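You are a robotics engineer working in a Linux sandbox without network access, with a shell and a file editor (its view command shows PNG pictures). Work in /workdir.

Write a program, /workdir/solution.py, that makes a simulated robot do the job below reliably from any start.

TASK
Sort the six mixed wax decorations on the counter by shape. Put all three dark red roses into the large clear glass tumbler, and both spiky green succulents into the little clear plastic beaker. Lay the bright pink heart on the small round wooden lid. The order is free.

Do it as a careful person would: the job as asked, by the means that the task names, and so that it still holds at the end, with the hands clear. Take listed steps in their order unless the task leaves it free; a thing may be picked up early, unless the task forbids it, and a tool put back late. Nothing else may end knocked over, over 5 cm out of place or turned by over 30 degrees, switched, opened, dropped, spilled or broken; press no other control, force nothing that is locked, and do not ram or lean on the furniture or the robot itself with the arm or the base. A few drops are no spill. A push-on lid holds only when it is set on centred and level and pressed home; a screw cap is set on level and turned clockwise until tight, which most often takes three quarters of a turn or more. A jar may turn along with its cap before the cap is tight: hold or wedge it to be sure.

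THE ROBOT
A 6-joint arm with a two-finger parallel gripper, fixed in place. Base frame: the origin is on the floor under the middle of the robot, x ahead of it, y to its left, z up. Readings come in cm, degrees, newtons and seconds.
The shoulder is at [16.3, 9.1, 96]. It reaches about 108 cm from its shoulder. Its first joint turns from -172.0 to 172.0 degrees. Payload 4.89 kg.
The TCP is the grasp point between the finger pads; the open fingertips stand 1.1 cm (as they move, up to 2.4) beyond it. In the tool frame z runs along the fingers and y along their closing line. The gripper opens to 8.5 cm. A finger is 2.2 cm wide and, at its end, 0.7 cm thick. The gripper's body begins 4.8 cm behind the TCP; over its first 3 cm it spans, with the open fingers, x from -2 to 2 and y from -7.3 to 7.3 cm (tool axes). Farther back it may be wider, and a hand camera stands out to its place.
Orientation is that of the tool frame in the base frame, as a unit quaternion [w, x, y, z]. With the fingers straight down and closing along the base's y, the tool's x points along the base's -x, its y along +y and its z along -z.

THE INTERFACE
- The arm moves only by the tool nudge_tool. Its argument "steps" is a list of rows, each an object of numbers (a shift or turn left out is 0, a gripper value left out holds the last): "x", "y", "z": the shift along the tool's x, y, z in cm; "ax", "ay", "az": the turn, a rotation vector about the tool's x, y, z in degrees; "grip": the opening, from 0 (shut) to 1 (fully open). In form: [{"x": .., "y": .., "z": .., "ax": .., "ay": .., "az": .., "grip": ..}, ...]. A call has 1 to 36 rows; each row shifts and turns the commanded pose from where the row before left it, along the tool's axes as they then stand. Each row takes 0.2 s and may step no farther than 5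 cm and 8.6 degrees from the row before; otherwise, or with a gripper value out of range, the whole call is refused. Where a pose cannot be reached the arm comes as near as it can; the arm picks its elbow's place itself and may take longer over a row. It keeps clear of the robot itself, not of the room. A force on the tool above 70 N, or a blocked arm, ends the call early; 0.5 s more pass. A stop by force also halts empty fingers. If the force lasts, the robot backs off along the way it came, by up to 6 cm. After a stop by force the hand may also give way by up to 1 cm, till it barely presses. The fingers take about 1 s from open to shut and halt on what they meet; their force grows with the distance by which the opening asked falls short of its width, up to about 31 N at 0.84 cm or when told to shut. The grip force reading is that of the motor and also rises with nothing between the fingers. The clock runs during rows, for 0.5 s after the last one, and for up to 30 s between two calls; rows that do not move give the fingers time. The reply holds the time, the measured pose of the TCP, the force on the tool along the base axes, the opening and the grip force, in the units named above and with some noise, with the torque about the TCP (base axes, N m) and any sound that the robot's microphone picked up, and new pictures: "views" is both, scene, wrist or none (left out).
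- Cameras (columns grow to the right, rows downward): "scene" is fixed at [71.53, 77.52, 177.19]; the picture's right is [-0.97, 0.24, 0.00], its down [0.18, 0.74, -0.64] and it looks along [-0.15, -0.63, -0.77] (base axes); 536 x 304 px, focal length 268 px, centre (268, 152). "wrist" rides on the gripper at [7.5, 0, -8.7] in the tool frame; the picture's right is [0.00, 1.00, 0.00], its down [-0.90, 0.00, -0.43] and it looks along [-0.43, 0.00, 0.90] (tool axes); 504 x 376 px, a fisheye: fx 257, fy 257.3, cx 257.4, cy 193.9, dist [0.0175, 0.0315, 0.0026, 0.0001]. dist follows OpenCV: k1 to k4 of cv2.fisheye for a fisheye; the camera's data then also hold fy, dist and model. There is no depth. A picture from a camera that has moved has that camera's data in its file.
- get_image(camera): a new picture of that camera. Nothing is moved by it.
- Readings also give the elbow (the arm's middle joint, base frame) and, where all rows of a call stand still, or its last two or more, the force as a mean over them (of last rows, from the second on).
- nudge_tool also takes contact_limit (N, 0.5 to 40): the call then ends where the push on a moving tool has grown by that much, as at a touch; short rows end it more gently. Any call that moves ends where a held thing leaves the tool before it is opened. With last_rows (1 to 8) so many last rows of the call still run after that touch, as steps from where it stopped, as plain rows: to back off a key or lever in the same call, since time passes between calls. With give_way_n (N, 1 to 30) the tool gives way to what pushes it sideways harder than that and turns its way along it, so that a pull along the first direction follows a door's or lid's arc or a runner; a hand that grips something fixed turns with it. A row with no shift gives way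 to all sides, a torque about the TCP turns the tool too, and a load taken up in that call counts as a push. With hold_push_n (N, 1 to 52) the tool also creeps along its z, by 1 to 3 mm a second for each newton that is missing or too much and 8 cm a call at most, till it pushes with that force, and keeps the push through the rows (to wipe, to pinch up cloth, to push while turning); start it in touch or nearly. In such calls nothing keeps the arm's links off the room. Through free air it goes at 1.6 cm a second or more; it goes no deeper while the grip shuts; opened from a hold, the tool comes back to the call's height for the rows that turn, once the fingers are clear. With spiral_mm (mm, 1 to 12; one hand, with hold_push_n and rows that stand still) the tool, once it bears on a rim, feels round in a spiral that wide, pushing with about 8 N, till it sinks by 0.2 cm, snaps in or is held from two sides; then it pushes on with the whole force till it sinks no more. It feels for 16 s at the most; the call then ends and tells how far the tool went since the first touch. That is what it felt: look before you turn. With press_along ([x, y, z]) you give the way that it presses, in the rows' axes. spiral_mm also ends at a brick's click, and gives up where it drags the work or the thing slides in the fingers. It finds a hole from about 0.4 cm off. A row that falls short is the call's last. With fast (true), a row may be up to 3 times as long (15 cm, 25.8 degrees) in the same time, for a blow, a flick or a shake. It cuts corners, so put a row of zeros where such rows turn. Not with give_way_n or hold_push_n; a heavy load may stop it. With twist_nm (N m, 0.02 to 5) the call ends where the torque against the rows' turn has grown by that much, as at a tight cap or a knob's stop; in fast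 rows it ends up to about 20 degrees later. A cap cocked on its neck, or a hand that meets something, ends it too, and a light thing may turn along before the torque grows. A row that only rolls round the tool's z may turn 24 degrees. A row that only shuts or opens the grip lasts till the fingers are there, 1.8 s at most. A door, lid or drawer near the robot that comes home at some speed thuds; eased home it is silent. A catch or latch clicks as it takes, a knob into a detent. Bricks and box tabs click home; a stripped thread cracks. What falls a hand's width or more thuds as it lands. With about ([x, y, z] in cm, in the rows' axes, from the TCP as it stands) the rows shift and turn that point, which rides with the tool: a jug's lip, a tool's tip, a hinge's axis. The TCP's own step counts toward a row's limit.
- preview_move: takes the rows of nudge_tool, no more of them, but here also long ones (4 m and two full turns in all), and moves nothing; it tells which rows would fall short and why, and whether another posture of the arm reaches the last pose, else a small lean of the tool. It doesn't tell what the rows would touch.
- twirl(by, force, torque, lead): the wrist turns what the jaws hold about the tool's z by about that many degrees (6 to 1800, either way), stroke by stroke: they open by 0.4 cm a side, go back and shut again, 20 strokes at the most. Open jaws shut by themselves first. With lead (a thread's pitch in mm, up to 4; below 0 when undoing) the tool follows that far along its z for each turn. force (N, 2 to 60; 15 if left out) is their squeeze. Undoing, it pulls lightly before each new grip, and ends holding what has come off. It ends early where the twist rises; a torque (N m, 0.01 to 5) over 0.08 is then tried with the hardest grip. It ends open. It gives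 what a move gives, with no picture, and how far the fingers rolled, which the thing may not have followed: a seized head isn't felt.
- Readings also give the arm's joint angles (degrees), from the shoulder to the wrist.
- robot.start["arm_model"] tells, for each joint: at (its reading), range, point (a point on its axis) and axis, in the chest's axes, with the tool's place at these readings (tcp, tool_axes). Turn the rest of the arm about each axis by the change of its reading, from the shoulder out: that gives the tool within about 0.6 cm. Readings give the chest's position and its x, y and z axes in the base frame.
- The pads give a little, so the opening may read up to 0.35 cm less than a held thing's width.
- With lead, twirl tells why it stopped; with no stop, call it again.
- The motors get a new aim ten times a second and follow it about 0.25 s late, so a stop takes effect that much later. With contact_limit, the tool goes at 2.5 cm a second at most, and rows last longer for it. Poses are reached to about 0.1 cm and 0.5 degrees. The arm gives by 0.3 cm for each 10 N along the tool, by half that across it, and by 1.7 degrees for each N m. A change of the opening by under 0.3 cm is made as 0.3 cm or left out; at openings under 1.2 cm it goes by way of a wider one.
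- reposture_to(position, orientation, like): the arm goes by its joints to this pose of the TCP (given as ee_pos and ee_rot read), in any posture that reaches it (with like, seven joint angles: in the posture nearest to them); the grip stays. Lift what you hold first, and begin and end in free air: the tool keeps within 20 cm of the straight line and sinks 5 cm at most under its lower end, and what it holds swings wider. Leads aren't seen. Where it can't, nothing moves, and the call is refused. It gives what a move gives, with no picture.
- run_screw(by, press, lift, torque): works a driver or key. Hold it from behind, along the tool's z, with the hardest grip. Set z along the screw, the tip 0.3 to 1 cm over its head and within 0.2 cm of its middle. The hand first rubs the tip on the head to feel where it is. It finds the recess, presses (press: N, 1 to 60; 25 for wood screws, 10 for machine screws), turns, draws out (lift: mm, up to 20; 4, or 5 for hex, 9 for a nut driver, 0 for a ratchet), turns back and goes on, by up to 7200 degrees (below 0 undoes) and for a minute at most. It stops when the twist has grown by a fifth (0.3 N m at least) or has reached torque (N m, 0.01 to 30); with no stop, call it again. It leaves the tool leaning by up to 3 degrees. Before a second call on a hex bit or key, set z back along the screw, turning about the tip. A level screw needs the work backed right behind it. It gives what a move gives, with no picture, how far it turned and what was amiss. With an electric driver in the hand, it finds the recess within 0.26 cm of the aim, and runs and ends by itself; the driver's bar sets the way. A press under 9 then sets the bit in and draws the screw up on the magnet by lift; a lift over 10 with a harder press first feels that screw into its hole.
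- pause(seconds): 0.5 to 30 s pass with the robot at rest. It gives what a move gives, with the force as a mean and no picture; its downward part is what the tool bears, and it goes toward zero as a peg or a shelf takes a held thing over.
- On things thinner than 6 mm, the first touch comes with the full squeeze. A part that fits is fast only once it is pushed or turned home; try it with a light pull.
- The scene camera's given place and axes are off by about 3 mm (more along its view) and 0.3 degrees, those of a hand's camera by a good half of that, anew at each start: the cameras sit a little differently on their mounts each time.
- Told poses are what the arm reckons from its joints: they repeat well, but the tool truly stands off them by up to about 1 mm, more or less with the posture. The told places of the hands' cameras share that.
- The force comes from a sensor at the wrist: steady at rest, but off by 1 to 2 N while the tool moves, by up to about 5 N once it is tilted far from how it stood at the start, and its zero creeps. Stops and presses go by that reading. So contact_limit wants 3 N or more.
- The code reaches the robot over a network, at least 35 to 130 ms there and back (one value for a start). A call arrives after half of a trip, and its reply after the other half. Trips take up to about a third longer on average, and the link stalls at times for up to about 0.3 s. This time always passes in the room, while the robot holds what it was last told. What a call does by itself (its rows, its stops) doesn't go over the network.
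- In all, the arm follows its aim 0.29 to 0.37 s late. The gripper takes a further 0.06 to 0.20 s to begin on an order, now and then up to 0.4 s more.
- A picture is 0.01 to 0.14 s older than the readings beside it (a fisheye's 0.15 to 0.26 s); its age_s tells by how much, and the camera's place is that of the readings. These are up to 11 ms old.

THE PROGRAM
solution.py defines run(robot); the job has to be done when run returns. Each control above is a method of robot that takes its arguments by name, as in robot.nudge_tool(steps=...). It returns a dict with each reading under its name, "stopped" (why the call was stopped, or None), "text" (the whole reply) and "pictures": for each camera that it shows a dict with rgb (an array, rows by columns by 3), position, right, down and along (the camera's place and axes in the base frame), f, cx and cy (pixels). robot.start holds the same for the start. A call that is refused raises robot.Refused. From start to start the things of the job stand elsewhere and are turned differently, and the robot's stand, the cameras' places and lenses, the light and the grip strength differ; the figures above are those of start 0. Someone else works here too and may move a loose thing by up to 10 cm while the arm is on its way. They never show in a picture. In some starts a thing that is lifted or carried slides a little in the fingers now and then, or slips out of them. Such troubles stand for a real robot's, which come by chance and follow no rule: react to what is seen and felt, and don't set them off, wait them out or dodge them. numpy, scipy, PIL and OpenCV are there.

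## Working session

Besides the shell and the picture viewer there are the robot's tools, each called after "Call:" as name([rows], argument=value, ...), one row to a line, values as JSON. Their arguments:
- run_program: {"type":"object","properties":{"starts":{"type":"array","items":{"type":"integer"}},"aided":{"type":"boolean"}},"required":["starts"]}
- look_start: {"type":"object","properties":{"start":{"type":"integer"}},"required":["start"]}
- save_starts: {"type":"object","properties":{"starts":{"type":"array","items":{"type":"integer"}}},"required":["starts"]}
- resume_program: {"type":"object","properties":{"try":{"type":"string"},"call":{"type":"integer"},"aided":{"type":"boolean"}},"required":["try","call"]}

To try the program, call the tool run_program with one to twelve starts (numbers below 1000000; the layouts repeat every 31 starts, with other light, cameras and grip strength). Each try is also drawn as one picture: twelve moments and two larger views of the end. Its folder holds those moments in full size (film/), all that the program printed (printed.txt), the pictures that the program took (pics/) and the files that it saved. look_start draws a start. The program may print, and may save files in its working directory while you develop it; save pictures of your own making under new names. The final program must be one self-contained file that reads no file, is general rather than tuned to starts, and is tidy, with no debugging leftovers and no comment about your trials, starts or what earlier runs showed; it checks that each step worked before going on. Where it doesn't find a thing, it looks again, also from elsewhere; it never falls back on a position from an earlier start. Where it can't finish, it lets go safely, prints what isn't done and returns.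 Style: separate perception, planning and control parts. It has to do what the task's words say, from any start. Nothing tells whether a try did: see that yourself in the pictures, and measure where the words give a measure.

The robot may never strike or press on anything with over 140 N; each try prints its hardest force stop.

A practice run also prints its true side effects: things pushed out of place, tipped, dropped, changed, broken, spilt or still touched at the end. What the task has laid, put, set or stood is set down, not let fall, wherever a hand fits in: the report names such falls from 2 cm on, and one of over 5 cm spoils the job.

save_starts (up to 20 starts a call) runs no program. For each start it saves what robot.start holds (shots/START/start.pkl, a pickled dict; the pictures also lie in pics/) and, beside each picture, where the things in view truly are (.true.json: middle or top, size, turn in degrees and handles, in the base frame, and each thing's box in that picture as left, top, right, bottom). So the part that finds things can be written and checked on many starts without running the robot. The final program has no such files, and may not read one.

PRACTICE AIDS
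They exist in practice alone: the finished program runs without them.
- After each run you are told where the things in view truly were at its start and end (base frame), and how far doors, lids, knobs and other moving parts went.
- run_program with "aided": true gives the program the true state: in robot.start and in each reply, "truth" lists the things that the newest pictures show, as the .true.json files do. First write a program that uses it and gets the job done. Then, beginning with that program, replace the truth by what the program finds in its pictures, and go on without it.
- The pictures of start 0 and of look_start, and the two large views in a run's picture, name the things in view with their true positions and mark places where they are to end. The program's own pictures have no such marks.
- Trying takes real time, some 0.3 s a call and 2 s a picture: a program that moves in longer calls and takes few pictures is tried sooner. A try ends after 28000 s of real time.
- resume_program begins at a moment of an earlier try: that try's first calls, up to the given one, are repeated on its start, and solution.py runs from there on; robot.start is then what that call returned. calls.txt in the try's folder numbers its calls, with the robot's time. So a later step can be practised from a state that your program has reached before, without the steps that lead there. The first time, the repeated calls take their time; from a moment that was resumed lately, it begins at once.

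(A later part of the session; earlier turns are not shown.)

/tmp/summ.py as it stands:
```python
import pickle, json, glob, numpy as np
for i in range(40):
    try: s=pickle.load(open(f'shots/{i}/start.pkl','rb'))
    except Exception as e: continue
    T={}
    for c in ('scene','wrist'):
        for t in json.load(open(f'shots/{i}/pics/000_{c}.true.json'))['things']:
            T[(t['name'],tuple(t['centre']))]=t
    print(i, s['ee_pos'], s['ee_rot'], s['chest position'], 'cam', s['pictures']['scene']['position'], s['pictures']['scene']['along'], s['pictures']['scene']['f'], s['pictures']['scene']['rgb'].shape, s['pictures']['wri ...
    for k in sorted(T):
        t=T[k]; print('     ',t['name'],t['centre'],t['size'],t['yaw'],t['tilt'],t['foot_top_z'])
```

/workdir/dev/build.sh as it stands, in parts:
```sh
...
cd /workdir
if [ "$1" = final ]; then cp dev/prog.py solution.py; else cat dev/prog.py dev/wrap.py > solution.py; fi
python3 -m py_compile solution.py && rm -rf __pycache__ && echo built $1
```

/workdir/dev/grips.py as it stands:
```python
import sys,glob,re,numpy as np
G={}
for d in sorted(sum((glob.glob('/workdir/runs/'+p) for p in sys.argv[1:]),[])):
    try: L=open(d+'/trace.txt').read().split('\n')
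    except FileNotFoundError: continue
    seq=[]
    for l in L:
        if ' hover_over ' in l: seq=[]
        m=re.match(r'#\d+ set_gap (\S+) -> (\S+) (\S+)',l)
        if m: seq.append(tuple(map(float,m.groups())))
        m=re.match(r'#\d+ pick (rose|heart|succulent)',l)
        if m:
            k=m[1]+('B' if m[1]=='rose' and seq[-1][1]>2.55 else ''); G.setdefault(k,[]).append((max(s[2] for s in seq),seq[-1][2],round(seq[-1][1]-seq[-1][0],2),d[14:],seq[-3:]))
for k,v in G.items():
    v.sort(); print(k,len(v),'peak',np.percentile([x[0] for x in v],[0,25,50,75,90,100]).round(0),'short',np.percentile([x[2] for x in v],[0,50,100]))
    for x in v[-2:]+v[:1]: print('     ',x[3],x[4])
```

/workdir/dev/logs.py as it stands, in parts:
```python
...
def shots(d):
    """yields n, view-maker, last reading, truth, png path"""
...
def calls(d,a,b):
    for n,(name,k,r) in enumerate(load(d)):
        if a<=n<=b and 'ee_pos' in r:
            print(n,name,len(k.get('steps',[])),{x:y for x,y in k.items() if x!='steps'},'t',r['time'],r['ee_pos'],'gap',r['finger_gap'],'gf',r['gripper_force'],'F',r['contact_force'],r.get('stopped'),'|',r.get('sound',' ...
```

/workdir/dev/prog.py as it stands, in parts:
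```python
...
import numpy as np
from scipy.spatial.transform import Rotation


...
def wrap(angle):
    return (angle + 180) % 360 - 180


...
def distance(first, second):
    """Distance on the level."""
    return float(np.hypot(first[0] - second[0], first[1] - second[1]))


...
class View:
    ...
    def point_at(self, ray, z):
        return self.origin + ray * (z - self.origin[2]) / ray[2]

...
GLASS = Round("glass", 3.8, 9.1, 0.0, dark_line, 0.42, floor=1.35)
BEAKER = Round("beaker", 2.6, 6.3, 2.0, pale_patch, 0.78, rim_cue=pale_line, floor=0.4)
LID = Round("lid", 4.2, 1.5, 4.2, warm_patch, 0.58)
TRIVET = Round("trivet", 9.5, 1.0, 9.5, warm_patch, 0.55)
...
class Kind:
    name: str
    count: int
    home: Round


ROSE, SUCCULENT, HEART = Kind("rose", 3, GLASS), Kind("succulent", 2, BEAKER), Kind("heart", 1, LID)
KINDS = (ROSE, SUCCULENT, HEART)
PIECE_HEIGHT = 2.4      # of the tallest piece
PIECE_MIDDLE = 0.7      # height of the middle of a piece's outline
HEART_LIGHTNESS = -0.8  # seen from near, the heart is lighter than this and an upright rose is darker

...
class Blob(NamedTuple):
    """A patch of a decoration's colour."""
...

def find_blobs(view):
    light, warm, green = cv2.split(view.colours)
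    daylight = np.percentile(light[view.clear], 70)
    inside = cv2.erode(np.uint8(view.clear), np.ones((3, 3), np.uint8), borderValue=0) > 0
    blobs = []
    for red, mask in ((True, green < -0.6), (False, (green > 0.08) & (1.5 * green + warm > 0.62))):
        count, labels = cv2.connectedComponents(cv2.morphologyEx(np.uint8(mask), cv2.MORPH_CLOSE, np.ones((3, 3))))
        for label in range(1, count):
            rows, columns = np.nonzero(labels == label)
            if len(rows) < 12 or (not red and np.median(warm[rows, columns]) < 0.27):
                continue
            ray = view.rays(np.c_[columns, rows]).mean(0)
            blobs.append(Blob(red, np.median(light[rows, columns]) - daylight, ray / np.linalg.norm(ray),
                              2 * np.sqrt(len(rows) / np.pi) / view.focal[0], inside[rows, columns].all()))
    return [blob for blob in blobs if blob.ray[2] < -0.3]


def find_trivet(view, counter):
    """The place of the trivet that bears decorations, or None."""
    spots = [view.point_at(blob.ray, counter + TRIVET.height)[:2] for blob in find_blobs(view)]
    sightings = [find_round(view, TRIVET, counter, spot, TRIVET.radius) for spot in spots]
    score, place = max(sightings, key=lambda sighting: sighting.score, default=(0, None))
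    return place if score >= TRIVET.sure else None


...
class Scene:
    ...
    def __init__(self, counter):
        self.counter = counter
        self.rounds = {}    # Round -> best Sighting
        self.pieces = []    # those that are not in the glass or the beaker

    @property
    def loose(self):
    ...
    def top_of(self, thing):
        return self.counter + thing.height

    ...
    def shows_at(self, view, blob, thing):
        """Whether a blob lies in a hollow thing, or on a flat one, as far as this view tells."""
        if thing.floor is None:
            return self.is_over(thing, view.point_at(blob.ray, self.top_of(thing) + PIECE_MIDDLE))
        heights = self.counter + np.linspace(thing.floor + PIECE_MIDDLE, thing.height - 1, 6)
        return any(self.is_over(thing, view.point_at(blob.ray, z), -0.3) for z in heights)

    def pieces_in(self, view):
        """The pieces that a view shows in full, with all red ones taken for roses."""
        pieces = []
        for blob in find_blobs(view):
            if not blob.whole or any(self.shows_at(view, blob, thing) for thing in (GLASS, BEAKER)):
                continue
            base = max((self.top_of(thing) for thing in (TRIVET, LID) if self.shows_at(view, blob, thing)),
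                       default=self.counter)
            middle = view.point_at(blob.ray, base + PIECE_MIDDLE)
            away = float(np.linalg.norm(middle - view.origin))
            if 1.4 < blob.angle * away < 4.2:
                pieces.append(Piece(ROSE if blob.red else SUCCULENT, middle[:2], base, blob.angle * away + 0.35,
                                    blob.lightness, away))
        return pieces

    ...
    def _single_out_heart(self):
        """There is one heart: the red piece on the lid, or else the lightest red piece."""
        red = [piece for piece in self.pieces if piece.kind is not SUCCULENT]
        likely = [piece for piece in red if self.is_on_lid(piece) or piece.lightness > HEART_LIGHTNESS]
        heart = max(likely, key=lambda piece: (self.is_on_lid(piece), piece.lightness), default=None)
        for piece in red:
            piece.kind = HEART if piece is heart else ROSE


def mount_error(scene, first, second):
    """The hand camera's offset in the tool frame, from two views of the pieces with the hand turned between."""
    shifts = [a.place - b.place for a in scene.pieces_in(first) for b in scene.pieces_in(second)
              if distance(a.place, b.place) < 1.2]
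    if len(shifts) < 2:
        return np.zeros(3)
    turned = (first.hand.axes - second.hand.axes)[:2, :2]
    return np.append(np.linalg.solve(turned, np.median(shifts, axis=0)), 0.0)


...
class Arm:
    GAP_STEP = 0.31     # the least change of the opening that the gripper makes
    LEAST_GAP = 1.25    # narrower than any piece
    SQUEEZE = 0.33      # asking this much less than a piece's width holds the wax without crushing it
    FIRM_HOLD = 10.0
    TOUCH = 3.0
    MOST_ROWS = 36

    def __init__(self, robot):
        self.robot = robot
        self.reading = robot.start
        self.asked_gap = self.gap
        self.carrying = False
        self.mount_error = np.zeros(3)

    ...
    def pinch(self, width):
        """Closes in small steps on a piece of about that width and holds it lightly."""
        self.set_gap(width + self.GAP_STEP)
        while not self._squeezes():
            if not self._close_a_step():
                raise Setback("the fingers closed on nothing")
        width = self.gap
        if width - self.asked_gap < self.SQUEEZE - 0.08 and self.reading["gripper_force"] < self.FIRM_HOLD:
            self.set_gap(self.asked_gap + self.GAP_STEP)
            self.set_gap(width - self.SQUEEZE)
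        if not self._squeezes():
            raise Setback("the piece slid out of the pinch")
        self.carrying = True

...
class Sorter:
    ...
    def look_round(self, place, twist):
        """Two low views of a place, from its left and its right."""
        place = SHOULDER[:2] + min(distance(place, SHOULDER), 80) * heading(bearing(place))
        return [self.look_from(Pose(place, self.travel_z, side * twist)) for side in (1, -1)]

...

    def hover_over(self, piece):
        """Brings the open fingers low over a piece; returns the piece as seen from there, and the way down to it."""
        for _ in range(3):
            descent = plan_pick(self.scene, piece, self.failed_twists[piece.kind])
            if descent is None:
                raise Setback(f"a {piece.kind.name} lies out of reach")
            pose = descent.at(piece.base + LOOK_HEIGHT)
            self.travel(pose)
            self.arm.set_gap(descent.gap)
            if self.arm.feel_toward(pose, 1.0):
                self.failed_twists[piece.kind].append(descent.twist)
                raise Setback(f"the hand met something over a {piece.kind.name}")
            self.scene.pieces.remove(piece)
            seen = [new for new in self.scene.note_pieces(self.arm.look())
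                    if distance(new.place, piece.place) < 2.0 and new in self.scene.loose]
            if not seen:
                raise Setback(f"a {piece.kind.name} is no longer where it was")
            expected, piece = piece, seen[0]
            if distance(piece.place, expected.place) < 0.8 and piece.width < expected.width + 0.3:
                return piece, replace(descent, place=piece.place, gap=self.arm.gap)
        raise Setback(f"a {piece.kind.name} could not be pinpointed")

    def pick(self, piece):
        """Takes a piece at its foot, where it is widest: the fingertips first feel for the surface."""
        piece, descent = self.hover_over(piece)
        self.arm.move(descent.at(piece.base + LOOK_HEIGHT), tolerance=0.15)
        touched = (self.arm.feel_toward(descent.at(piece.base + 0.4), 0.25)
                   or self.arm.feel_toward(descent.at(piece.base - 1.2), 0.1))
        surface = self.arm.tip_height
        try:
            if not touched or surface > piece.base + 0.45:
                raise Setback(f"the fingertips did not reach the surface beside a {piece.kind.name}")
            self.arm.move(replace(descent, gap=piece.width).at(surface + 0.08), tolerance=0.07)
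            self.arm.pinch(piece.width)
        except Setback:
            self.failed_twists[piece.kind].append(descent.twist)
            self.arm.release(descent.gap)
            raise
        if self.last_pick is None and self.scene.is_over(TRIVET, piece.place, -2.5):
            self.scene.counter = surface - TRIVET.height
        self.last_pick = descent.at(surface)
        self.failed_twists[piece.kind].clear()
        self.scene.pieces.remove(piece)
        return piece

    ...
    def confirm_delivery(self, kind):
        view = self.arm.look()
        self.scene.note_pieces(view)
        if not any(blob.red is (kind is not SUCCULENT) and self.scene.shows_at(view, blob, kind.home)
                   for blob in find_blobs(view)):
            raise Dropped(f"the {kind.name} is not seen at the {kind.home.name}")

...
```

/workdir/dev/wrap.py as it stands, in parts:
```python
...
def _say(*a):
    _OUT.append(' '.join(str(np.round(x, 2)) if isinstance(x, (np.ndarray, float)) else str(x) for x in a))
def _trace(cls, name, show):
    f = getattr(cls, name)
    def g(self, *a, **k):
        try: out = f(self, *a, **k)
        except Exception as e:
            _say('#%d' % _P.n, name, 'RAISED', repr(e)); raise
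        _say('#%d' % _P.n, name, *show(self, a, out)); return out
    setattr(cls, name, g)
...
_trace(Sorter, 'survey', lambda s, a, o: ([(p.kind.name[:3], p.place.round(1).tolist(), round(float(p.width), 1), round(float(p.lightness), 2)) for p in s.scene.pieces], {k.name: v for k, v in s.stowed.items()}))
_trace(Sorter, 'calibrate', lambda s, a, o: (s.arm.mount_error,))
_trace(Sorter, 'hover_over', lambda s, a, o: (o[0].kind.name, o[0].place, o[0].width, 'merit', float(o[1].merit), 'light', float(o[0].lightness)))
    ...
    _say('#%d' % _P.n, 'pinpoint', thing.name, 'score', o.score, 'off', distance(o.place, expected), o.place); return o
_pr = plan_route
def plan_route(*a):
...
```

Call:
run_program(starts=[62,64,66,69,73,76,77,80,81,82,84,85], aided=true)

```text
start 62: the program ran to its end; ended at 320 s after 168 calls; force stops 0; side effects: none; picture: runs/015_start62/film.png
truly, at the start (base frame, cm): wax rose middle [51.7, 25.8, 93.0], turned -1.0 degrees; candle glass middle [60.0, 5.8, 95.6], turned 169.0 degrees; wax rose middle [52.8, 18.8, 93.0], turned -98.0 degrees; wax rose middle [58.1, 30.6, 92.9], turned 126.0 degrees; wax succulent middle [57.3, 24.7, 93.2], turned -97.0 degrees; plastic beaker middle [83.1, 8.9, 94.2], turned -72.0 degrees; wax succulent middle [58.0, 18.9, 93.1], turned 140.0 degrees; wax heart middle [51.5, 31.0, 92.7], turned 162.0 degrees; wooden candle lid middle [77.9, 47.6, 91.7], turned 13.0 degrees; number two cork trivet middle [56.0, 25.0, 91.5], turned -90.0 degrees
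truly, at the end (base frame, cm): wax rose middle [60.0, 5.7, 95.3], turned -11.0 degrees; candle glass middle [60.0, 5.8, 95.6], turned 169.0 degrees; wax succulent middle [83.0, 9.3, 94.9], turned -97.0 degrees; plastic beaker middle [83.0, 9.4, 94.2], turned -74.0 degrees; wax succulent middle [82.9, 9.7, 92.5], turned 117.0 degrees; wax heart middle [78.0, 47.4, 93.2], turned 147.0 degrees; wooden candle lid middle [77.9, 47.6, 91.7], turned 13.0 degrees; number two cork trivet middle [56.0, 25.0, 91.5], turned -90.0 degrees
truly, parts that move: left wax counter cupboard door turns from 0 (shut) to 94 (open) degrees: 0 at the start, 0 to 0 on the way, 0 at the end; top wax counter drawer slides from 0 (shut) to 475 (open) mm: 0 at the start, 0 to 0 on the way, 0 at the end; second wax counter drawer slides from 0 (shut) to 475 (open) mm: 0 at the start, 0 to 0 on the way, 0 at the end
All six decorations are sorted.

start 64: the program ran to its end; ended at 406 s after 217 calls; force stops 0; side effects: none; picture: runs/015_start64/film.png
truly, at the start (base frame, cm): wax rose middle [58.5, 9.3, 93.0], turned -90.0 degrees; candle glass middle [52.3, -10.5, 95.6], turned -13.0 degrees; wax rose middle [61.9, 14.2, 93.0], turned -67.0 degrees; wax rose middle [68.2, 14.9, 92.9], turned -90.0 degrees; wax succulent middle [66.0, 3.0, 93.2], turned -115.0 degrees; plastic beaker middle [81.8, -8.7, 94.2], turned 137.0 degrees; wax succulent middle [68.3, 10.0, 93.1], turned -178.0 degrees; wax heart middle [62.8, 8.1, 92.7], turned 84.0 degrees; wooden candle lid middle [64.3, 50.9, 91.7], turned 2.0 degrees
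truly, at the end (base frame, cm): candle glass middle [52.3, -10.5, 95.6], turned -13.0 degrees; wax succulent middle [81.7, -8.6, 92.6], turned -107.0 degrees; plastic beaker middle [81.8, -8.6, 94.2], turned 136.0 degrees; wax succulent middle [81.6, -8.4, 94.9], turned 55.0 degrees; wax heart middle [64.5, 50.9, 93.2], turned 115.0 degrees; wooden candle lid middle [64.3, 50.9, 91.7], turned 2.0 degrees; number two cork trivet middle [65.0, 9.3, 91.5], turned -90.0 degrees; candle wick middle [88.7, 23.5, 97.3], turned 30.0 degrees
Setback: the piece slipped out of the fingers.
Setback: the piece slipped out of the fingers.
All six decorations are sorted.

start 66: the program ran to its end; ended at 319 s after 169 calls; force stops 0; side effects: none; picture: runs/015_start66/film.png
truly, at the start (base frame, cm): wax rose middle [71.7, 10.5, 93.0], turned 167.0 degrees; candle glass middle [73.1, -24.9, 95.6], turned 119.0 degrees; wax rose middle [76.3, 15.8, 93.0], turned 21.0 degrees; wax rose middle [73.8, 21.0, 92.9], turned 149.0 degrees; wax succulent middle [66.8, 10.3, 93.2], turned -90.0 degrees; plastic beaker middle [85.6, 6.5, 94.2], turned 145.0 degrees; wax succulent middle [71.2, 15.4, 93.1], turned -87.0 degrees; wax heart middle [65.3, 20.6, 92.7], turned -170.0 degrees; wooden candle lid middle [59.1, 52.5, 91.7], turned -145.0 degrees; number two cork trivet middle [70.0, 15.9, 91.5], turned -90.0 degrees
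truly, at the end (base frame, cm): candle glass middle [73.1, -24.9, 95.6], turned 119.0 degrees; wax succulent middle [85.6, 6.7, 92.6], turned -105.0 degrees; plastic beaker middle [85.6, 6.6, 94.2], turned 144.0 degrees; wax succulent middle [85.5, 7.0, 94.9], turned -138.0 degrees; wax heart middle [59.2, 52.9, 93.2], turned -147.0 degrees; wooden candle lid middle [59.1, 52.5, 91.7], turned -145.0 degrees; number two cork trivet middle [70.0, 15.9, 91.5], turned -90.0 degrees
truly, parts that move: left wax counter cupboard door turns from 0 (shut) to 94 (open) degrees: 0 at the start, 0 to 0 on the way, 0 at the end; top wax counter drawer slides from 0 (shut) to 475 (open) mm: 0 at the start, 0 to 0 on the way, 0 at the end; second wax counter drawer slides from 0 (shut) to 475 (open) mm: 0 at the start, 0 to 0 on the way, 0 at the end
All six decorations are sorted.

start 69: the program ran to its end; ended at 300 s after 173 calls; force stops 0; side effects: none; picture: runs/015_start69/film.png
truly, at the start (base frame, cm): wax rose middle [56.1, 20.0, 93.0], turned -90.0 degrees; candle glass middle [60.8, -4.9, 95.6], turned -21.0 degrees; wax rose middle [67.1, 14.3, 93.0], turned 159.0 degrees; wax rose middle [62.1, 20.3, 92.9], turned -141.0 degrees; wax succulent middle [61.0, 13.8, 93.2], turned 140.0 degrees; plastic beaker middle [79.6, 23.9, 94.2], turned 171.0 degrees; wax succulent middle [68.6, 21.7, 93.1], turned -30.0 degrees; wax heart middle [63.1, 25.4, 92.7], turned 154.0 degrees; wooden candle lid middle [62.5, 47.1, 91.7], turned -163.0 degrees
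truly, at the end (base frame, cm): candle glass middle [60.8, -4.9, 95.6], turned -21.0 degrees; wax rose middle [59.0, -3.7, 93.3], turned 170.0 degrees; wax succulent middle [79.7, 24.2, 92.6], turned 133.0 degrees; plastic beaker middle [79.6, 23.9, 94.2], turned 172.0 degrees; wax succulent middle [79.8, 23.9, 94.9], turned -41.0 degrees; wax heart middle [62.8, 47.5, 93.2], turned 152.0 degrees; wooden candle lid middle [62.5, 47.1, 91.7], turned -163.0 degrees; number two cork trivet middle [62.6, 20.0, 91.5], turned -90.0 degrees
truly, parts that move: left wax counter cupboard door turns from 0 (shut) to 94 (open) degrees: 0 at the start, 0 to 0 on the way, 0 at the end
All six decorations are sorted.

start 73: the program ran to its end; ended at 330 s after 175 calls; force stops 0; side effects: none; picture: runs/015_start73/film.png
truly, at the start (base frame, cm): wax rose middle [73.8, 17.6, 93.0], turned -5.0 degrees; candle glass middle [76.0, -18.0, 95.6], turned 50.0 degrees; wax rose middle [78.2, 5.8, 93.0], turned -90.0 degrees; wax rose middle [80.2, 15.7, 92.9], turned -97.0 degrees; wax succulent middle [71.8, 5.8, 93.2], turned -90.0 degrees; plastic beaker middle [65.8, -19.6, 94.2], turned -86.0 degrees; wax succulent middle [81.5, 11.4, 93.1], turned -90.0 degrees; wax heart middle [73.1, 10.6, 92.7], turned 98.0 degrees; wooden candle lid middle [82.4, 37.8, 91.7], turned 102.0 degrees
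truly, at the end (base frame, cm): candle glass middle [79.0, -13.9, 95.6], turned 51.0 degrees; plastic beaker middle [65.9, -19.4, 94.2], turned -87.0 degrees; wax heart middle [83.0, 37.8, 93.2], turned 116.0 degrees; wooden candle lid middle [82.4, 37.8, 91.7], turned 102.0 degrees; number two cork trivet middle [75.0, 11.4, 91.5], turned -90.0 degrees; candle wick middle [98.7, 18.5, 97.3], turned 30.0 degrees; soy wax slab middle [90.3, 57.0, 96.4], turned -93.0 degrees; candle wick middle [100.2, 20.2, 97.3], turned -10.0 degrees
All six decorations are sorted.

start 76: the program ran to its end; ended at 304 s after 171 calls; force stops 0; side effects: none; picture: runs/015_start76/film.png
truly, at the start (base frame, cm): wax rose middle [64.8, 1.8, 93.0], turned 98.0 degrees; candle glass middle [56.0, -22.3, 95.6], turned -153.0 degrees; wax rose middle [68.2, -4.4, 93.0], turned -90.0 degrees; wax rose middle [68.2, 6.8, 92.9], turned -90.0 degrees; wax succulent middle [61.8, -4.4, 93.2], turned -90.0 degrees; plastic beaker middle [71.7, -20.3, 94.2], turned 73.0 degrees; wax succulent middle [71.2, 2.3, 93.1], turned 77.0 degrees; wax heart middle [59.9, 2.8, 92.7], turned -138.0 degrees; wooden candle lid middle [67.7, 26.6, 91.7], turned -31.0 degrees
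truly, at the end (base frame, cm): candle glass middle [56.0, -22.3, 95.6], turned -153.0 degrees; wax succulent middle [71.7, -20.6, 92.6], turned -107.0 degrees; plastic beaker middle [71.7, -20.3, 94.2], turned 73.0 degrees; wax succulent middle [71.5, -20.7, 94.9], turned 66.0 degrees; wax heart middle [67.7, 26.4, 93.2], turned -119.0 degrees; wooden candle lid middle [67.7, 26.6, 91.7], turned -31.0 degrees; number two cork trivet middle [65.0, 1.2, 91.5], turned -90.0 degrees; candle wick middle [88.7, 18.4, 97.3], turned 30.0 degrees; candle wick middle [90.2, 20.2, 97.3], turned -10.0 degrees; soy wax slab middle [80.3, 46.8, 96.4], turned -93.0 degrees; candle wick middle [90.3, 17.0, 97.3], turned -90.0 degrees; candle wick middle [91.9, 18.6, 97.3], turned -50.0 degrees; wick tin middle [90.3, 18.6, 94.0], turned -90.0 degrees; soy wax slab middle [80.3, 46.8, 92.8], turned -82.0 degrees
All six decorations are sorted.

start 77: the program ran to its end; ended at 301 s after 167 calls; force stops 0; side effects: none; picture: runs/015_start77/film.png
truly, at the start (base frame, cm): wax rose middle [66.0, 31.2, 93.0], turned -152.0 degrees; candle glass middle [70.1, 9.3, 95.6], turned -174.0 degrees; wax rose middle [73.2, 25.0, 93.0], turned -90.0 degrees; wax rose middle [73.2, 36.2, 92.9], turned -90.0 degrees; wax succulent middle [66.8, 25.0, 93.2], turned -90.0 degrees; plastic beaker middle [86.0, 15.1, 94.2], turned -1.0 degrees; wax succulent middle [71.5, 31.4, 93.1], turned 118.0 degrees; wax heart middle [68.6, 37.2, 92.7], turned -39.0 degrees; wooden candle lid middle [69.1, 57.1, 91.7], turned 124.0 degrees
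truly, at the end (base frame, cm): wax rose middle [70.2, 9.4, 95.3], turned -171.0 degrees; candle glass middle [70.1, 9.3, 95.6], turned -174.0 degrees; wax succulent middle [85.9, 14.1, 94.9], turned -137.0 degrees; plastic beaker middle [86.0, 14.9, 94.2], turned -1.0 degrees; wax succulent middle [86.0, 15.2, 92.5], turned 111.0 degrees; wax heart middle [68.9, 57.0, 93.2], turned -24.0 degrees; wooden candle lid middle [69.1, 57.1, 91.7], turned 124.0 degrees; number two cork trivet middle [70.0, 30.6, 91.5], turned -90.0 degrees
truly, parts that move: top wax counter drawer slides from 0 (shut) to 475 (open) mm: 0 at the start, 0 to 0 on the way, 0 at the end
All six decorations are sorted.

start 80: the program ran to its end; ended at 317 s after 174 calls; force stops 0; side effects: none; picture: runs/015_start80/film.png
truly, at the start (base frame, cm): wax rose middle [65.9, 31.2, 93.0], turned -118.0 degrees; candle glass middle [71.2, -14.8, 95.6], turned -27.0 degrees; wax rose middle [73.2, 26.3, 93.0], turned -90.0 degrees; wax rose middle [73.2, 37.5, 92.9], turned -90.0 degrees; wax succulent middle [66.8, 26.3, 93.2], turned -90.0 degrees; plastic beaker middle [87.2, 15.3, 94.2], turned -178.0 degrees; wax succulent middle [76.5, 31.9, 93.1], turned -90.0 degrees; wax heart middle [66.8, 37.5, 92.7], turned -90.0 degrees; wooden candle lid middle [70.8, 60.0, 91.7], turned -80.0 degrees
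truly, at the end (base frame, cm): candle glass middle [71.2, -14.8, 95.6], turned -27.0 degrees; wax succulent middle [86.9, 15.5, 94.9], turned -159.0 degrees; plastic beaker middle [87.2, 15.3, 94.2], turned -179.0 degrees; wax succulent middle [87.3, 15.5, 92.5], turned -101.0 degrees; wax heart middle [70.4, 59.9, 93.2], turned -73.0 degrees; wooden candle lid middle [70.8, 60.0, 91.7], turned -80.0 degrees; number two cork trivet middle [70.0, 31.9, 91.5], turned -90.0 degrees
truly, parts that move: top wax counter drawer slides from 0 (shut) to 475 (open) mm: 0 at the start, 0 to 0 on the way, 0 at the end; second wax counter drawer slides from 0 (shut) to 475 (open) mm: 0 at the start, 0 to 0 on the way, 0 at the end; left wax counter cupboard door turns from 0 (shut) to 94 (open) degrees: 0 at the start, 0 to 0 on the way, 0 at the end
All six decorations are sorted.

start 81: the program ran to its end; ended at 324 s after 177 calls; force stops 0; side effects: none; picture: runs/015_start81/film.png
truly, at the start (base frame, cm): wax rose middle [67.4, 30.0, 93.0], turned -90.0 degrees; candle glass middle [71.9, 1.1, 95.6], turned -5.0 degrees; wax rose middle [77.4, 28.0, 93.0], turned -171.0 degrees; wax rose middle [78.3, 34.4, 92.9], turned 102.0 degrees; wax succulent middle [70.7, 24.4, 93.2], turned -90.0 degrees; plastic beaker middle [79.1, 11.0, 94.2], turned 142.0 degrees; wax succulent middle [72.4, 30.3, 93.1], turned 105.0 degrees; wax heart middle [70.7, 35.6, 92.7], turned -90.0 degrees; wooden candle lid middle [75.3, 46.3, 91.7], turned 64.0 degrees
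truly, at the end (base frame, cm): candle glass middle [71.9, 1.1, 95.6], turned -5.0 degrees; wax succulent middle [79.3, 11.2, 92.6], turned -117.0 degrees; plastic beaker middle [79.0, 11.0, 94.2], turned 143.0 degrees; wax succulent middle [78.7, 10.8, 94.9], turned 84.0 degrees; wax heart middle [75.3, 46.1, 93.2], turned -119.0 degrees; wooden candle lid middle [75.3, 46.3, 91.7], turned 64.0 degrees; number two cork trivet middle [73.9, 30.0, 91.5], turned -90.0 degrees
truly, parts that move: top wax counter drawer slides from 0 (shut) to 475 (open) mm: 0 at the start, 0 to 0 on the way, 0 at the end
All six decorations are sorted.

start 82: the program ran to its end; ended at 369 s after 196 calls; force stops 0; side effects: none; picture: runs/015_start82/film.png
truly, at the start (base frame, cm): wax rose middle [62.0, 33.6, 93.0], turned 89.0 degrees; candle glass middle [63.2, -14.5, 95.6], turned 33.0 degrees; wax rose middle [66.5, 26.7, 93.0], turned -120.0 degrees; wax rose middle [65.7, 38.9, 92.9], turned 110.0 degrees; wax succulent middle [61.8, 27.4, 93.2], turned -90.0 degrees; plastic beaker middle [79.6, 17.3, 94.2], turned 97.0 degrees; wax succulent middle [71.5, 33.0, 93.1], turned -90.0 degrees; wax heart middle [66.6, 32.5, 92.7], turned 23.0 degrees; wooden candle lid middle [58.2, 63.3, 91.7], turned -159.0 degrees
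truly, at the end (base frame, cm): wax rose middle [64.2, -12.7, 93.7], turned -26.0 degrees; candle glass middle [63.2, -14.5, 95.6], turned 33.0 degrees; wax rose middle [62.3, -14.4, 93.3], turned -145.0 degrees; wax rose middle [64.7, -15.6, 93.2], turned 39.0 degrees; wax succulent middle [79.5, 18.1, 95.0], turned -82.0 degrees; plastic beaker middle [79.6, 17.4, 94.2], turned 96.0 degrees; wax succulent middle [79.5, 17.2, 92.5], turned -81.0 degrees; wax heart middle [58.2, 63.5, 93.2], turned 56.0 degrees; wooden candle lid middle [58.2, 63.3, 91.7], turned -160.0 degrees; number two cork trivet middle [65.0, 33.0, 91.5], turned -90.0 degrees
Setback: the fingers closed on nothing.
All six decorations are sorted.

start 84: the program ran to its end; ended at 364 s after 201 calls; force stops 0; side effects: none; picture: runs/015_start84/film.png
truly, at the start (base frame, cm): wax rose middle [57.2, 20.9, 93.0], turned -124.0 degrees; candle glass middle [59.0, -7.7, 95.6], turned 150.0 degrees; wax rose middle [64.8, 13.1, 93.0], turned 156.0 degrees; wax rose middle [63.6, 23.6, 92.9], turned -2.0 degrees; wax succulent middle [63.2, 18.5, 93.2], turned 6.0 degrees; plastic beaker middle [91.0, 0.6, 94.2], turned 156.0 degrees; wax succulent middle [68.6, 18.8, 93.1], turned 68.0 degrees; wax heart middle [67.7, 24.3, 92.7], turned 158.0 degrees; wooden candle lid middle [75.9, 39.9, 91.7], turned 17.0 degrees; number two cork trivet middle [62.4, 20.0, 91.5], turned -90.0 degrees
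truly, at the end (base frame, cm): candle glass middle [59.0, -7.7, 95.6], turned 151.0 degrees; wax succulent middle [90.8, -0.2, 95.0], turned -49.0 degrees; plastic beaker middle [91.0, 0.6, 94.2], turned 155.0 degrees; wax succulent middle [90.8, 0.8, 92.5], turned 109.0 degrees; wax heart middle [75.9, 39.6, 93.2], turned 173.0 degrees; wooden candle lid middle [75.9, 39.9, 91.7], turned 17.0 degrees; number two cork trivet middle [62.4, 20.0, 91.5], turned -90.0 degrees
Setback: the piece slipped out of the fingers.
All six decorations are sorted.

start 85: the program ran to its end; ended at 328 s after 176 calls; force stops 0; side effects: none; picture: runs/015_start85/film.png
truly, at the start (base frame, cm): wax rose middle [61.5, 20.7, 93.0], turned 117.0 degrees; candle glass middle [62.6, -19.6, 95.6], turned -60.0 degrees; wax rose middle [70.1, 15.4, 93.0], turned 66.0 degrees; wax rose middle [63.3, 26.8, 92.9], turned 49.0 degrees; wax succulent middle [64.0, 13.8, 93.2], turned -102.0 degrees; plastic beaker middle [91.3, 7.9, 94.2], turned -138.0 degrees; wax succulent middle [71.9, 20.0, 93.1], turned -90.0 degrees; wax heart middle [66.6, 20.7, 92.7], turned 105.0 degrees; wooden candle lid middle [57.4, 53.7, 91.7], turned -109.0 degrees
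truly, at the end (base frame, cm): wax rose middle [62.5, -19.5, 95.3], turned 81.0 degrees; candle glass middle [62.6, -19.6, 95.6], turned -60.0 degrees; wax succulent middle [91.2, 7.8, 92.6], turned -95.0 degrees; plastic beaker middle [91.3, 7.9, 94.2], turned -137.0 degrees; wax succulent middle [91.3, 8.3, 94.9], turned -98.0 degrees; wax heart middle [57.3, 53.7, 93.2], turned 132.0 degrees; wooden candle lid middle [57.4, 53.7, 91.7], turned -109.0 degrees; number two cork trivet middle [65.4, 20.0, 91.5], turned -90.0 degrees
truly, parts that move: top wax counter drawer slides from 0 (shut) to 475 (open) mm: 0 at the start, 0 to 0 on the way, 0 at the end; second wax counter drawer slides from 0 (shut) to 475 (open) mm: 0 at the start, 0 to 0 on the way, 0 at the end
All six decorations are sorted.
```

```bash
cd /workdir; python3 dev/summ.py '015_*'
```

```text
015_start62 n 6 ok  gf 3-19 max 19 F 1 min sc [0.7, 0.73, 0.81] lowerF 0 ['#62 plastic beaker moved 0.6']
015_start64 n 6 ok  gf 10-37 max 37 F 2 min sc [0.86, 0.65, 0.79] lowerF 0 
    #53 Dropped('the piece slipped out of the fingers') [65.9  2.9 98.3] stopped in row 2: the  ('succulent', [66.0, 2.8, 93.2], 0)
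    #103 Dropped('the piece slipped out of the fingers') [ 68.3  10.  106. ] stopped in row 5: the  ('succulent', [68.4, 10.0, 93.1], 0)
015_start66 n 6 ok  gf 7-21 max 22 F 2 min sc [0.88, 0.68, 0.77] lowerF 0 
015_start69 n 6 ok  gf 6-18 max 19 F 2 min sc [0.88, 0.58, 0.79] lowerF 0 
015_start73 n 6 ok  gf 6-20 max 21 F 1 min sc [0.88, 0.81, 0.79] lowerF 0 ['#39 candle glass moved 5.1']
015_start76 n 6 ok  gf 4-18 max 18 F 2 min sc [0.74, 0.75, 0.76] lowerF 0 
015_start77 n 6 ok  gf 7-18 max 18 F 2 min sc [0.88, 0.79, 0.82] lowerF 0 
015_start80 n 6 ok  gf 9-20 max 21 F 1 min sc [0.9, 0.46, 0.85] lowerF 0 
015_start81 n 6 ok  gf 5-17 max 18 F 2 min sc [0.59, 0.71, 0.82] lowerF 0 
015_start82 n 6 ok  gf 6-19 max 20 F 2 min sc [0.9, 0.75, 0.79] lowerF 0 
    #126 Setback('the fingers closed on nothing') [66.4 26.7 94.4]  ('rose', [67.5, 31.9, 93.0], 0)
015_start84 n 6 ok  gf 6-33 max 33 F 1 min sc [0.83, 0.48, 0.8] lowerF 0 
    #76 Dropped('the piece slipped out of the fingers') [63.3 18.5 98.4] stopped in row 2: the  ('succulent', [63.3, 18.4, 93.2], 0)
015_start85 n 6 ok  gf 9-18 max 18 F 2 min sc [0.87, 0.66, 0.86] lowerF 0 
```

```bash
cd /workdir; python3 dev/grips.py '015_*'; python3 - <<'E'
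import sys; sys.path.insert(0,'dev'); import logs
for d,a,b in (('runs/015_start64',46,53),('runs/015_start64',96,103),('runs/015_start84',69,76)):
    logs.calls(d,a,b)
    print([(n,[(t['centre'],t['yaw']) for t in T if t['name']=='wax succulent']) for n,mk,last,T,f in logs.shots(d) if a-6<n<b+5])
E
grep -n "hover_over succ" runs/015_start64/trace.txt runs/015_start84/trace.txt
```

```text
heart 12 peak [ 4. 17. 18. 19. 20. 20.] short [0.27 0.33 0.38]
      015_start66 [(2.7, 2.66, 0.2), (2.39, 2.45, 1.9), (2.08, 2.45, 20.2)]
      015_start80 [(2.7, 2.69, 0.0), (2.39, 2.41, 0.5), (2.08, 2.41, 20.3)]
      015_start62 [(2.68, 2.68, 0.1), (2.37, 2.37, 0.0), (2.06, 2.37, 3.7)]
succulent 27 peak [ 3. 17. 18. 20. 26. 37.] short [0.17 0.32 0.5 ]
      015_start84 [(3.8, 3.81, 0.1), (3.49, 3.51, 0.0), (3.18, 3.4, 33.2)]
      015_start64 [(3.65, 3.65, 0.1), (3.34, 3.36, 0.0), (3.03, 3.23, 36.6)]
      015_start62 [(3.05, 3.28, 3.4), (3.36, 3.28, 2.7), (2.95, 3.28, 3.2)]
rose 24 peak [ 4.  7.  9. 10. 12. 14.] short [0.26 0.33 0.42]
      015_start82 [(2.41, 2.44, 0.0), (2.1, 2.21, 1.5), (1.79, 2.21, 12.5)]
      015_start66 [(2.07, 2.27, 8.0), (2.38, 2.48, 0.1), (1.94, 2.27, 14.1)]
      015_start62 [(2.64, 2.68, 0.1), (2.33, 2.31, 0.6), (2.02, 2.31, 4.2)]
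roseB 12 peak [ 4.  6.  8.  9. 11. 12.] short [0.25  0.325 0.36 ]
      015_start66 [(2.56, 2.74, 3.4), (2.87, 2.95, 0.1), (2.41, 2.66, 11.4)]
      015_start64 [(3.14, 3.14, 0.1), (2.83, 2.88, 1.1), (2.52, 2.85, 12.3)]
      015_start76 [(3.23, 3.2, 0.2), (2.92, 2.92, 0.1), (2.61, 2.92, 4.3)]
46 nudge_tool 20 {'contact_limit': 3.0} t 94.8 [66.07, 2.95, 94.22] gap 4.35 gf 0.5 F [0.4, 0.0, 0.4] stopped in row 8: the force on the tool changed by as much as was asked; the commanded pose now lies on the row's line, as far along as the tool got | 
47 nudge_tool 4 {} t 96.3 [66.01, 2.87, 94.39] gap 4.35 gf 0.1 F [-0.2, -0.3, -0.3] None | 
48 nudge_tool 1 {} t 97.5 [66.01, 2.87, 94.39] gap 3.65 gf 0.1 F [-0.2, -0.4, -0.3] None | 
49 nudge_tool 1 {} t 99.1 [66.01, 2.87, 94.39] gap 3.36 gf 0.0 F [-0.4, -0.5, -0.4] None | 
50 nudge_tool 1 {} t 100.7 [66.01, 2.87, 94.41] gap 4.0 gf 0.0 F [-0.3, -0.3, -0.2] None | 
51 pause 0 {'seconds': 1.0} t 102.2 [66.01, 2.87, 94.43] gap 3.23 gf 36.6 F [-0.2, -0.4, -0.4] None | 
52 nudge_tool 6 {} t 103.1 [65.9, 2.93, 98.31] gap 3.07 gf 0.2 F [0.7, -0.1, 0.2] stopped in row 2: the held thing left the tool; the commanded pose is now the measured one | 
53 nudge_tool 1 {} t 104.7 [65.9, 2.93, 98.33] gap 2.69 gf 0.0 F [1.1, -0.1, 0.2] None | 
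[(43, [([66.0, 3.0, 93.2], -115.0), ([68.3, 10.0, 93.1], -178.0)])]
96 nudge_tool 4 {} t 187.6 [68.35, 9.96, 94.44] gap 4.06 gf 0.0 F [-0.6, -0.1, -0.5] None | 
97 nudge_tool 4 {} t 189.1 [68.2, 9.91, 94.45] gap 4.06 gf 0.0 F [0.4, -0.2, -0.4] None | 
98 nudge_tool 4 {} t 190.6 [68.32, 9.95, 94.45] gap 4.06 gf 0.0 F [0.2, 0.1, -0.3] None | 
99 nudge_tool 1 {} t 191.8 [68.33, 9.98, 94.4] gap 3.49 gf 0.1 F [-0.2, 0.1, -0.4] None | 
100 nudge_tool 1 {} t 193.3 [68.33, 9.98, 94.4] gap 3.2 gf 0.2 F [-0.2, -0.1, -0.5] None | 
101 nudge_tool 1 {} t 194.7 [68.32, 9.98, 94.41] gap 3.2 gf 18.5 F [0.0, 0.1, -0.3] None | 
102 nudge_tool 6 {} t 195.9 [68.26, 10.02, 105.93] gap 2.85 gf 0.1 F [0.0, 0.1, 0.4] stopped in row 5: the held thing left the tool; the commanded pose is now the measured one | 
103 nudge_tool 1 {} t 197.5 [68.26, 10.03, 105.95] gap 2.53 gf 0.1 F [0.2, 0.2, 0.2] None | 
[(92, [([81.7, -8.7, 92.6], -106.0), ([68.3, 10.0, 93.1], -178.0)]), (107, [([81.7, -8.7, 92.6], -106.0), ([68.4, 10.0, 93.1], 107.0)])]
69 nudge_tool 24 {'contact_limit': 3.0} t 131.4 [63.36, 18.52, 94.69] gap 4.59 gf 0.2 F [-0.5, -0.2, -0.4] None | 
70 nudge_tool 20 {'contact_limit': 3.0} t 133.5 [63.32, 18.52, 94.24] gap 4.59 gf 0.0 F [-0.3, 0.0, -0.2] stopped in row 8: the force on the tool changed by as much as was asked; the commanded pose now lies on the row's line, as far along as the tool got | 
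71 nudge_tool 4 {} t 135.0 [63.33, 18.51, 94.42] gap 4.59 gf 0.0 F [-0.3, -0.3, -0.2] None | 
72 nudge_tool 1 {} t 136.3 [63.35, 18.52, 94.43] gap 3.81 gf 0.1 F [0.1, 0.1, -0.1] None | 
73 nudge_tool 1 {} t 137.8 [63.36, 18.52, 94.43] gap 3.51 gf 0.0 F [-0.1, -0.1, -0.1] None | 
74 nudge_tool 1 {} t 139.3 [63.36, 18.51, 94.45] gap 3.4 gf 33.2 F [-0.1, 0.0, 0.0] None | 
75 nudge_tool 6 {} t 140.2 [63.33, 18.51, 98.41] gap 3.21 gf 0.0 F [-0.3, 0.0, -0.8] stopped in row 2: the held thing left the tool; the commanded pose is now the measured one | 
76 nudge_tool 1 {} t 141.8 [63.34, 18.51, 98.45] gap 2.92 gf 0.1 F [-0.3, -0.1, -0.6] None | 
[(67, [([63.2, 18.5, 93.2], 6.0), ([90.8, 0.8, 92.6], 108.0)])]
runs/015_start64/trace.txt:31:#43 hover_over succulent [66.01  2.91] 3.34 merit 1.2 light -0.94
runs/015_start64/trace.txt:47:#67 hover_over succulent [66.05  2.75] 3.35 merit 1.2 light -0.96
runs/015_start64/trace.txt:69:#92 hover_over succulent [68.28  9.95] 3.18 merit 1.05 light -0.91
runs/015_start64/trace.txt:85:#116 hover_over succulent [68.48  9.92] 3.24 merit 1.08 light -0.92
runs/015_start84/trace.txt:10:#16 hover_over succulent [68.74 18.66] 3.29 merit 1.05 light -1.02
runs/015_start84/trace.txt:51:#67 hover_over succulent [63.36 18.53] 3.49 merit 1.08 light -0.94
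runs/015_start84/trace.txt:67:#90 hover_over succulent [63.43 18.49] 3.49 merit 1.08 light -0.94
```

```bash
cd /workdir; cp dev/prog.py dev/prog_v3.py; python3 - <<'E'
s=open('dev/prog.py').read()
def sub(a,b):
    global s
    assert s.count(a)==1,(s.count(a),a)
    s=s.replace(a,b)
sub("from scipy.spatial.transform import Rotation\n","from scipy import ndimage\nfrom scipy.spatial.transform import Rotation\n")
i=s.index('def find_blobs(view):'); j=s.index('def find_trivet')
s=s[:i]+'''def round_parts(mask):
    """The rows and columns of each patch in a mask; a patch with a waist, as of touching pieces, is split there."""
    mask = ndimage.binary_fill_holes(cv2.morphologyEx(np.uint8(mask), cv2.MORPH_CLOSE, np.ones((3, 3))))
    depths = cv2.distanceTransform(np.uint8(mask), cv2.DIST_L2, 5)
    count, labels = cv2.connectedComponents(np.uint8(mask))
    for label in range(1, count):
        pixels = np.argwhere(labels == label)
        depth = depths[tuple(pixels.T)]
        may_be_core, outside = depth >= 0.6 * depth.max(), []
        while may_be_core.any():
            core = np.argmax(depth * may_be_core)
            away = np.linalg.norm(pixels - pixels[core], axis=1)
            may_be_core &= away > 0.8 * (depth + depth[core])
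            outside.append(away - depth[core])
        owner = np.argmin(outside, axis=0)
        yield from (pixels[owner == part].T for part in range(len(outside)))


def find_blobs(view):
    light, warm, green = cv2.split(view.colours)
    daylight = np.percentile(light[view.clear], 70)
    inside = cv2.erode(np.uint8(view.clear), np.ones((3, 3), np.uint8), borderValue=0) > 0
    blobs = []
    for red, mask in ((True, green < -0.6), (False, (green > 0.08) & (1.5 * green + warm > 0.62))):
        for rows, columns in round_parts(mask):
            if len(rows) < 12 or (not red and np.median(warm[rows, columns]) < 0.27):
                continue
            ray = view.rays(np.c_[columns, rows]).mean(0)
            blobs.append(Blob(red, np.median(light[rows, columns]) - daylight, ray / np.linalg.norm(ray),
                              2 * np.sqrt(len(rows) / np.pi) / view.focal[0], inside[rows, columns].all()))
    return [blob for blob in blobs if blob.ray[2] < -0.3]


'''+s[j:]
sub('''        self.pieces = []    # those that are not in the glass or the beaker
''','''        self.pieces = []    # those that are not in the glass or the beaker
        self.ledges = []    # (place, height) of pieces that have been found lying on something else
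''')
sub('''    def pieces_in(self, view):
''','''    def base_under(self, view, blob):
        """The height of what a blob lies on."""
        flats = [self.top_of(thing) for thing in (TRIVET, LID) if self.shows_at(view, blob, thing)]
        ledges = [z for place, z in self.ledges if distance(view.point_at(blob.ray, z + PIECE_MIDDLE), place) < 1.5]
        return max(flats + ledges, default=self.counter)

    def pieces_in(self, view):
''')
sub('''            base = max((self.top_of(thing) for thing in (TRIVET, LID) if self.shows_at(view, blob, thing)),
                       default=self.counter)
''','''            base = self.base_under(view, blob)
''')
sub('''def mount_error(scene, first, second):''','''def triangulate(piece, first, second):
    """The point where the lines of sight to a piece meet, or None unless both views show it."""
    rays = []
    for view in (first, second):
        toward = np.append(piece.place, piece.base + PIECE_MIDDLE) - view.origin
        alike = [blob.ray for blob in find_blobs(view) if blob.whole and blob.red == piece.kind.red]
        if not alike:
            return None
        rays.append(max(alike, key=toward.dot))
    lengths = np.linalg.lstsq(np.c_[rays[0], -rays[1]], second.origin - first.origin, rcond=None)[0]
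    point, other = first.origin + lengths[0] * rays[0], second.origin + lengths[1] * rays[1]
    return point if np.linalg.norm(point - other) < 0.6 and distance(point, piece.place) < 8 else None


def mount_error(scene, first, second):''')
sub('''    count: int
    home: Round


ROSE, SUCCULENT, HEART = Kind("rose", 3, GLASS), Kind("succulent", 2, BEAKER), Kind("heart", 1, LID)
''','''    count: int
    red: bool
    home: Round


ROSE = Kind("rose", 3, True, GLASS)
SUCCULENT = Kind("succulent", 2, False, BEAKER)
HEART = Kind("heart", 1, True, LID)
''')
sub("if piece.kind is not SUCCULENT]","if piece.kind.red]")
sub('''        if not any(blob.red is (kind is not SUCCULENT) and self.scene.shows_at(view, blob, kind.home)
                   for blob in find_blobs(view)):
''','''        if not any(blob.red == kind.red and self.scene.shows_at(view, blob, kind.home) for blob in find_blobs(view)):
''')
sub('''    def hover_over(self, piece):
''','''    def gauge_height(self, piece):
        """Corrects the base of a piece off the trivet, which may have landed on something higher than the counter."""
        point = triangulate(piece, *self.look_round(piece.place, 60))
        if point is not None and point[2] - PIECE_MIDDLE > piece.base + 1.0:
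            piece.place, piece.base = point[:2], point[2] - PIECE_MIDDLE
            self.scene.ledges.append((piece.place, piece.base))

    def hover_over(self, piece):
''')
sub('''        piece, descent = self.hover_over(piece)
''','''        if piece.base < self.scene.top_of(TRIVET) - 0.5:
            self.gauge_height(piece)
        piece, descent = self.hover_over(piece)
''')
sub('''        width = self.gap
        if width - self.asked_gap < self.SQUEEZE - 0.08 and self.reading["gripper_force"] < self.FIRM_HOLD:
''','''        width, force = self.gap, self.reading["gripper_force"]
        if force > self.HARD_HOLD or (force < self.FIRM_HOLD and width - self.asked_gap < self.SQUEEZE - 0.08):
''')
sub("    FIRM_HOLD = 10.0\n","    FIRM_HOLD = 10.0\n    HARD_HOLD = 25.0    # a harder pinch squeezes a piece out\n")
open('dev/prog.py','w').write(s)
w=open('dev/wrap.py').read()
w=w.replace("_trace(Sorter, 'calibrate'","_trace(Sorter, 'gauge_height', lambda s, a, o: (a[0].place, float(a[0].base)))\n_trace(Sorter, 'calibrate'")
w=w.replace("_pr = plan_route","""_tr = triangulate
def triangulate(*a):
    o = _tr(*a); _say('#%d' % _P.n, 'triangulate', o); return o
_pr = plan_route""")
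open('dev/wrap.py','w').write(w)
E
cat > dev/t13.py <<'E'
import sys,glob,numpy as np,cv2,time
sys.path.insert(0,'/workdir/dev'); import logs,prog,prog_v3,mont
tot=0;diff=[];crops=[];tt=0
for d in sorted(glob.glob('/workdir/runs/01[245]_*')):
    for n,mk,last,T,f in list(logs.shots(d))[:40:2]:
        v=mk(); t0=time.time(); B=[b for b in prog.find_blobs(v) if b.whole]; tt+=time.time()-t0; A=[b for b in prog_v3.find_blobs(v) if b.whole]; tot+=len(A)
        for b in B:
            if not any(np.linalg.norm(a.ray-b.ray)<0.004 and abs(a.angle/b.angle-1)<0.06 for a in A):
                x,y=v.pixels(v.origin+b.ray*30).astype(int); im=cv2.copyMakeBorder(cv2.imread(f),40,40,40,40,0)[y+10:y+70,x+10:x+70].copy(); im=cv2.resize(im,(90,90))
                cv2.circle(im,(45,45),int(b.angle*257/2*1.5),(255,255,0),1); crops.append(im)
print(tot,len(crops),tt)
crops=crops[::max(1,len(crops)//56)][:56]
crops+=[np.zeros((90,90,3),np.uint8)]*(-len(crops)%14)
cv2.imwrite('/workdir/dev/o.png',np.vstack([np.hstack(crops[i:i+14]) for i in range(0,len(crops),14)]))
E
python3 dev/t13.py
```

```text
1349 171 7.818648338317871
```

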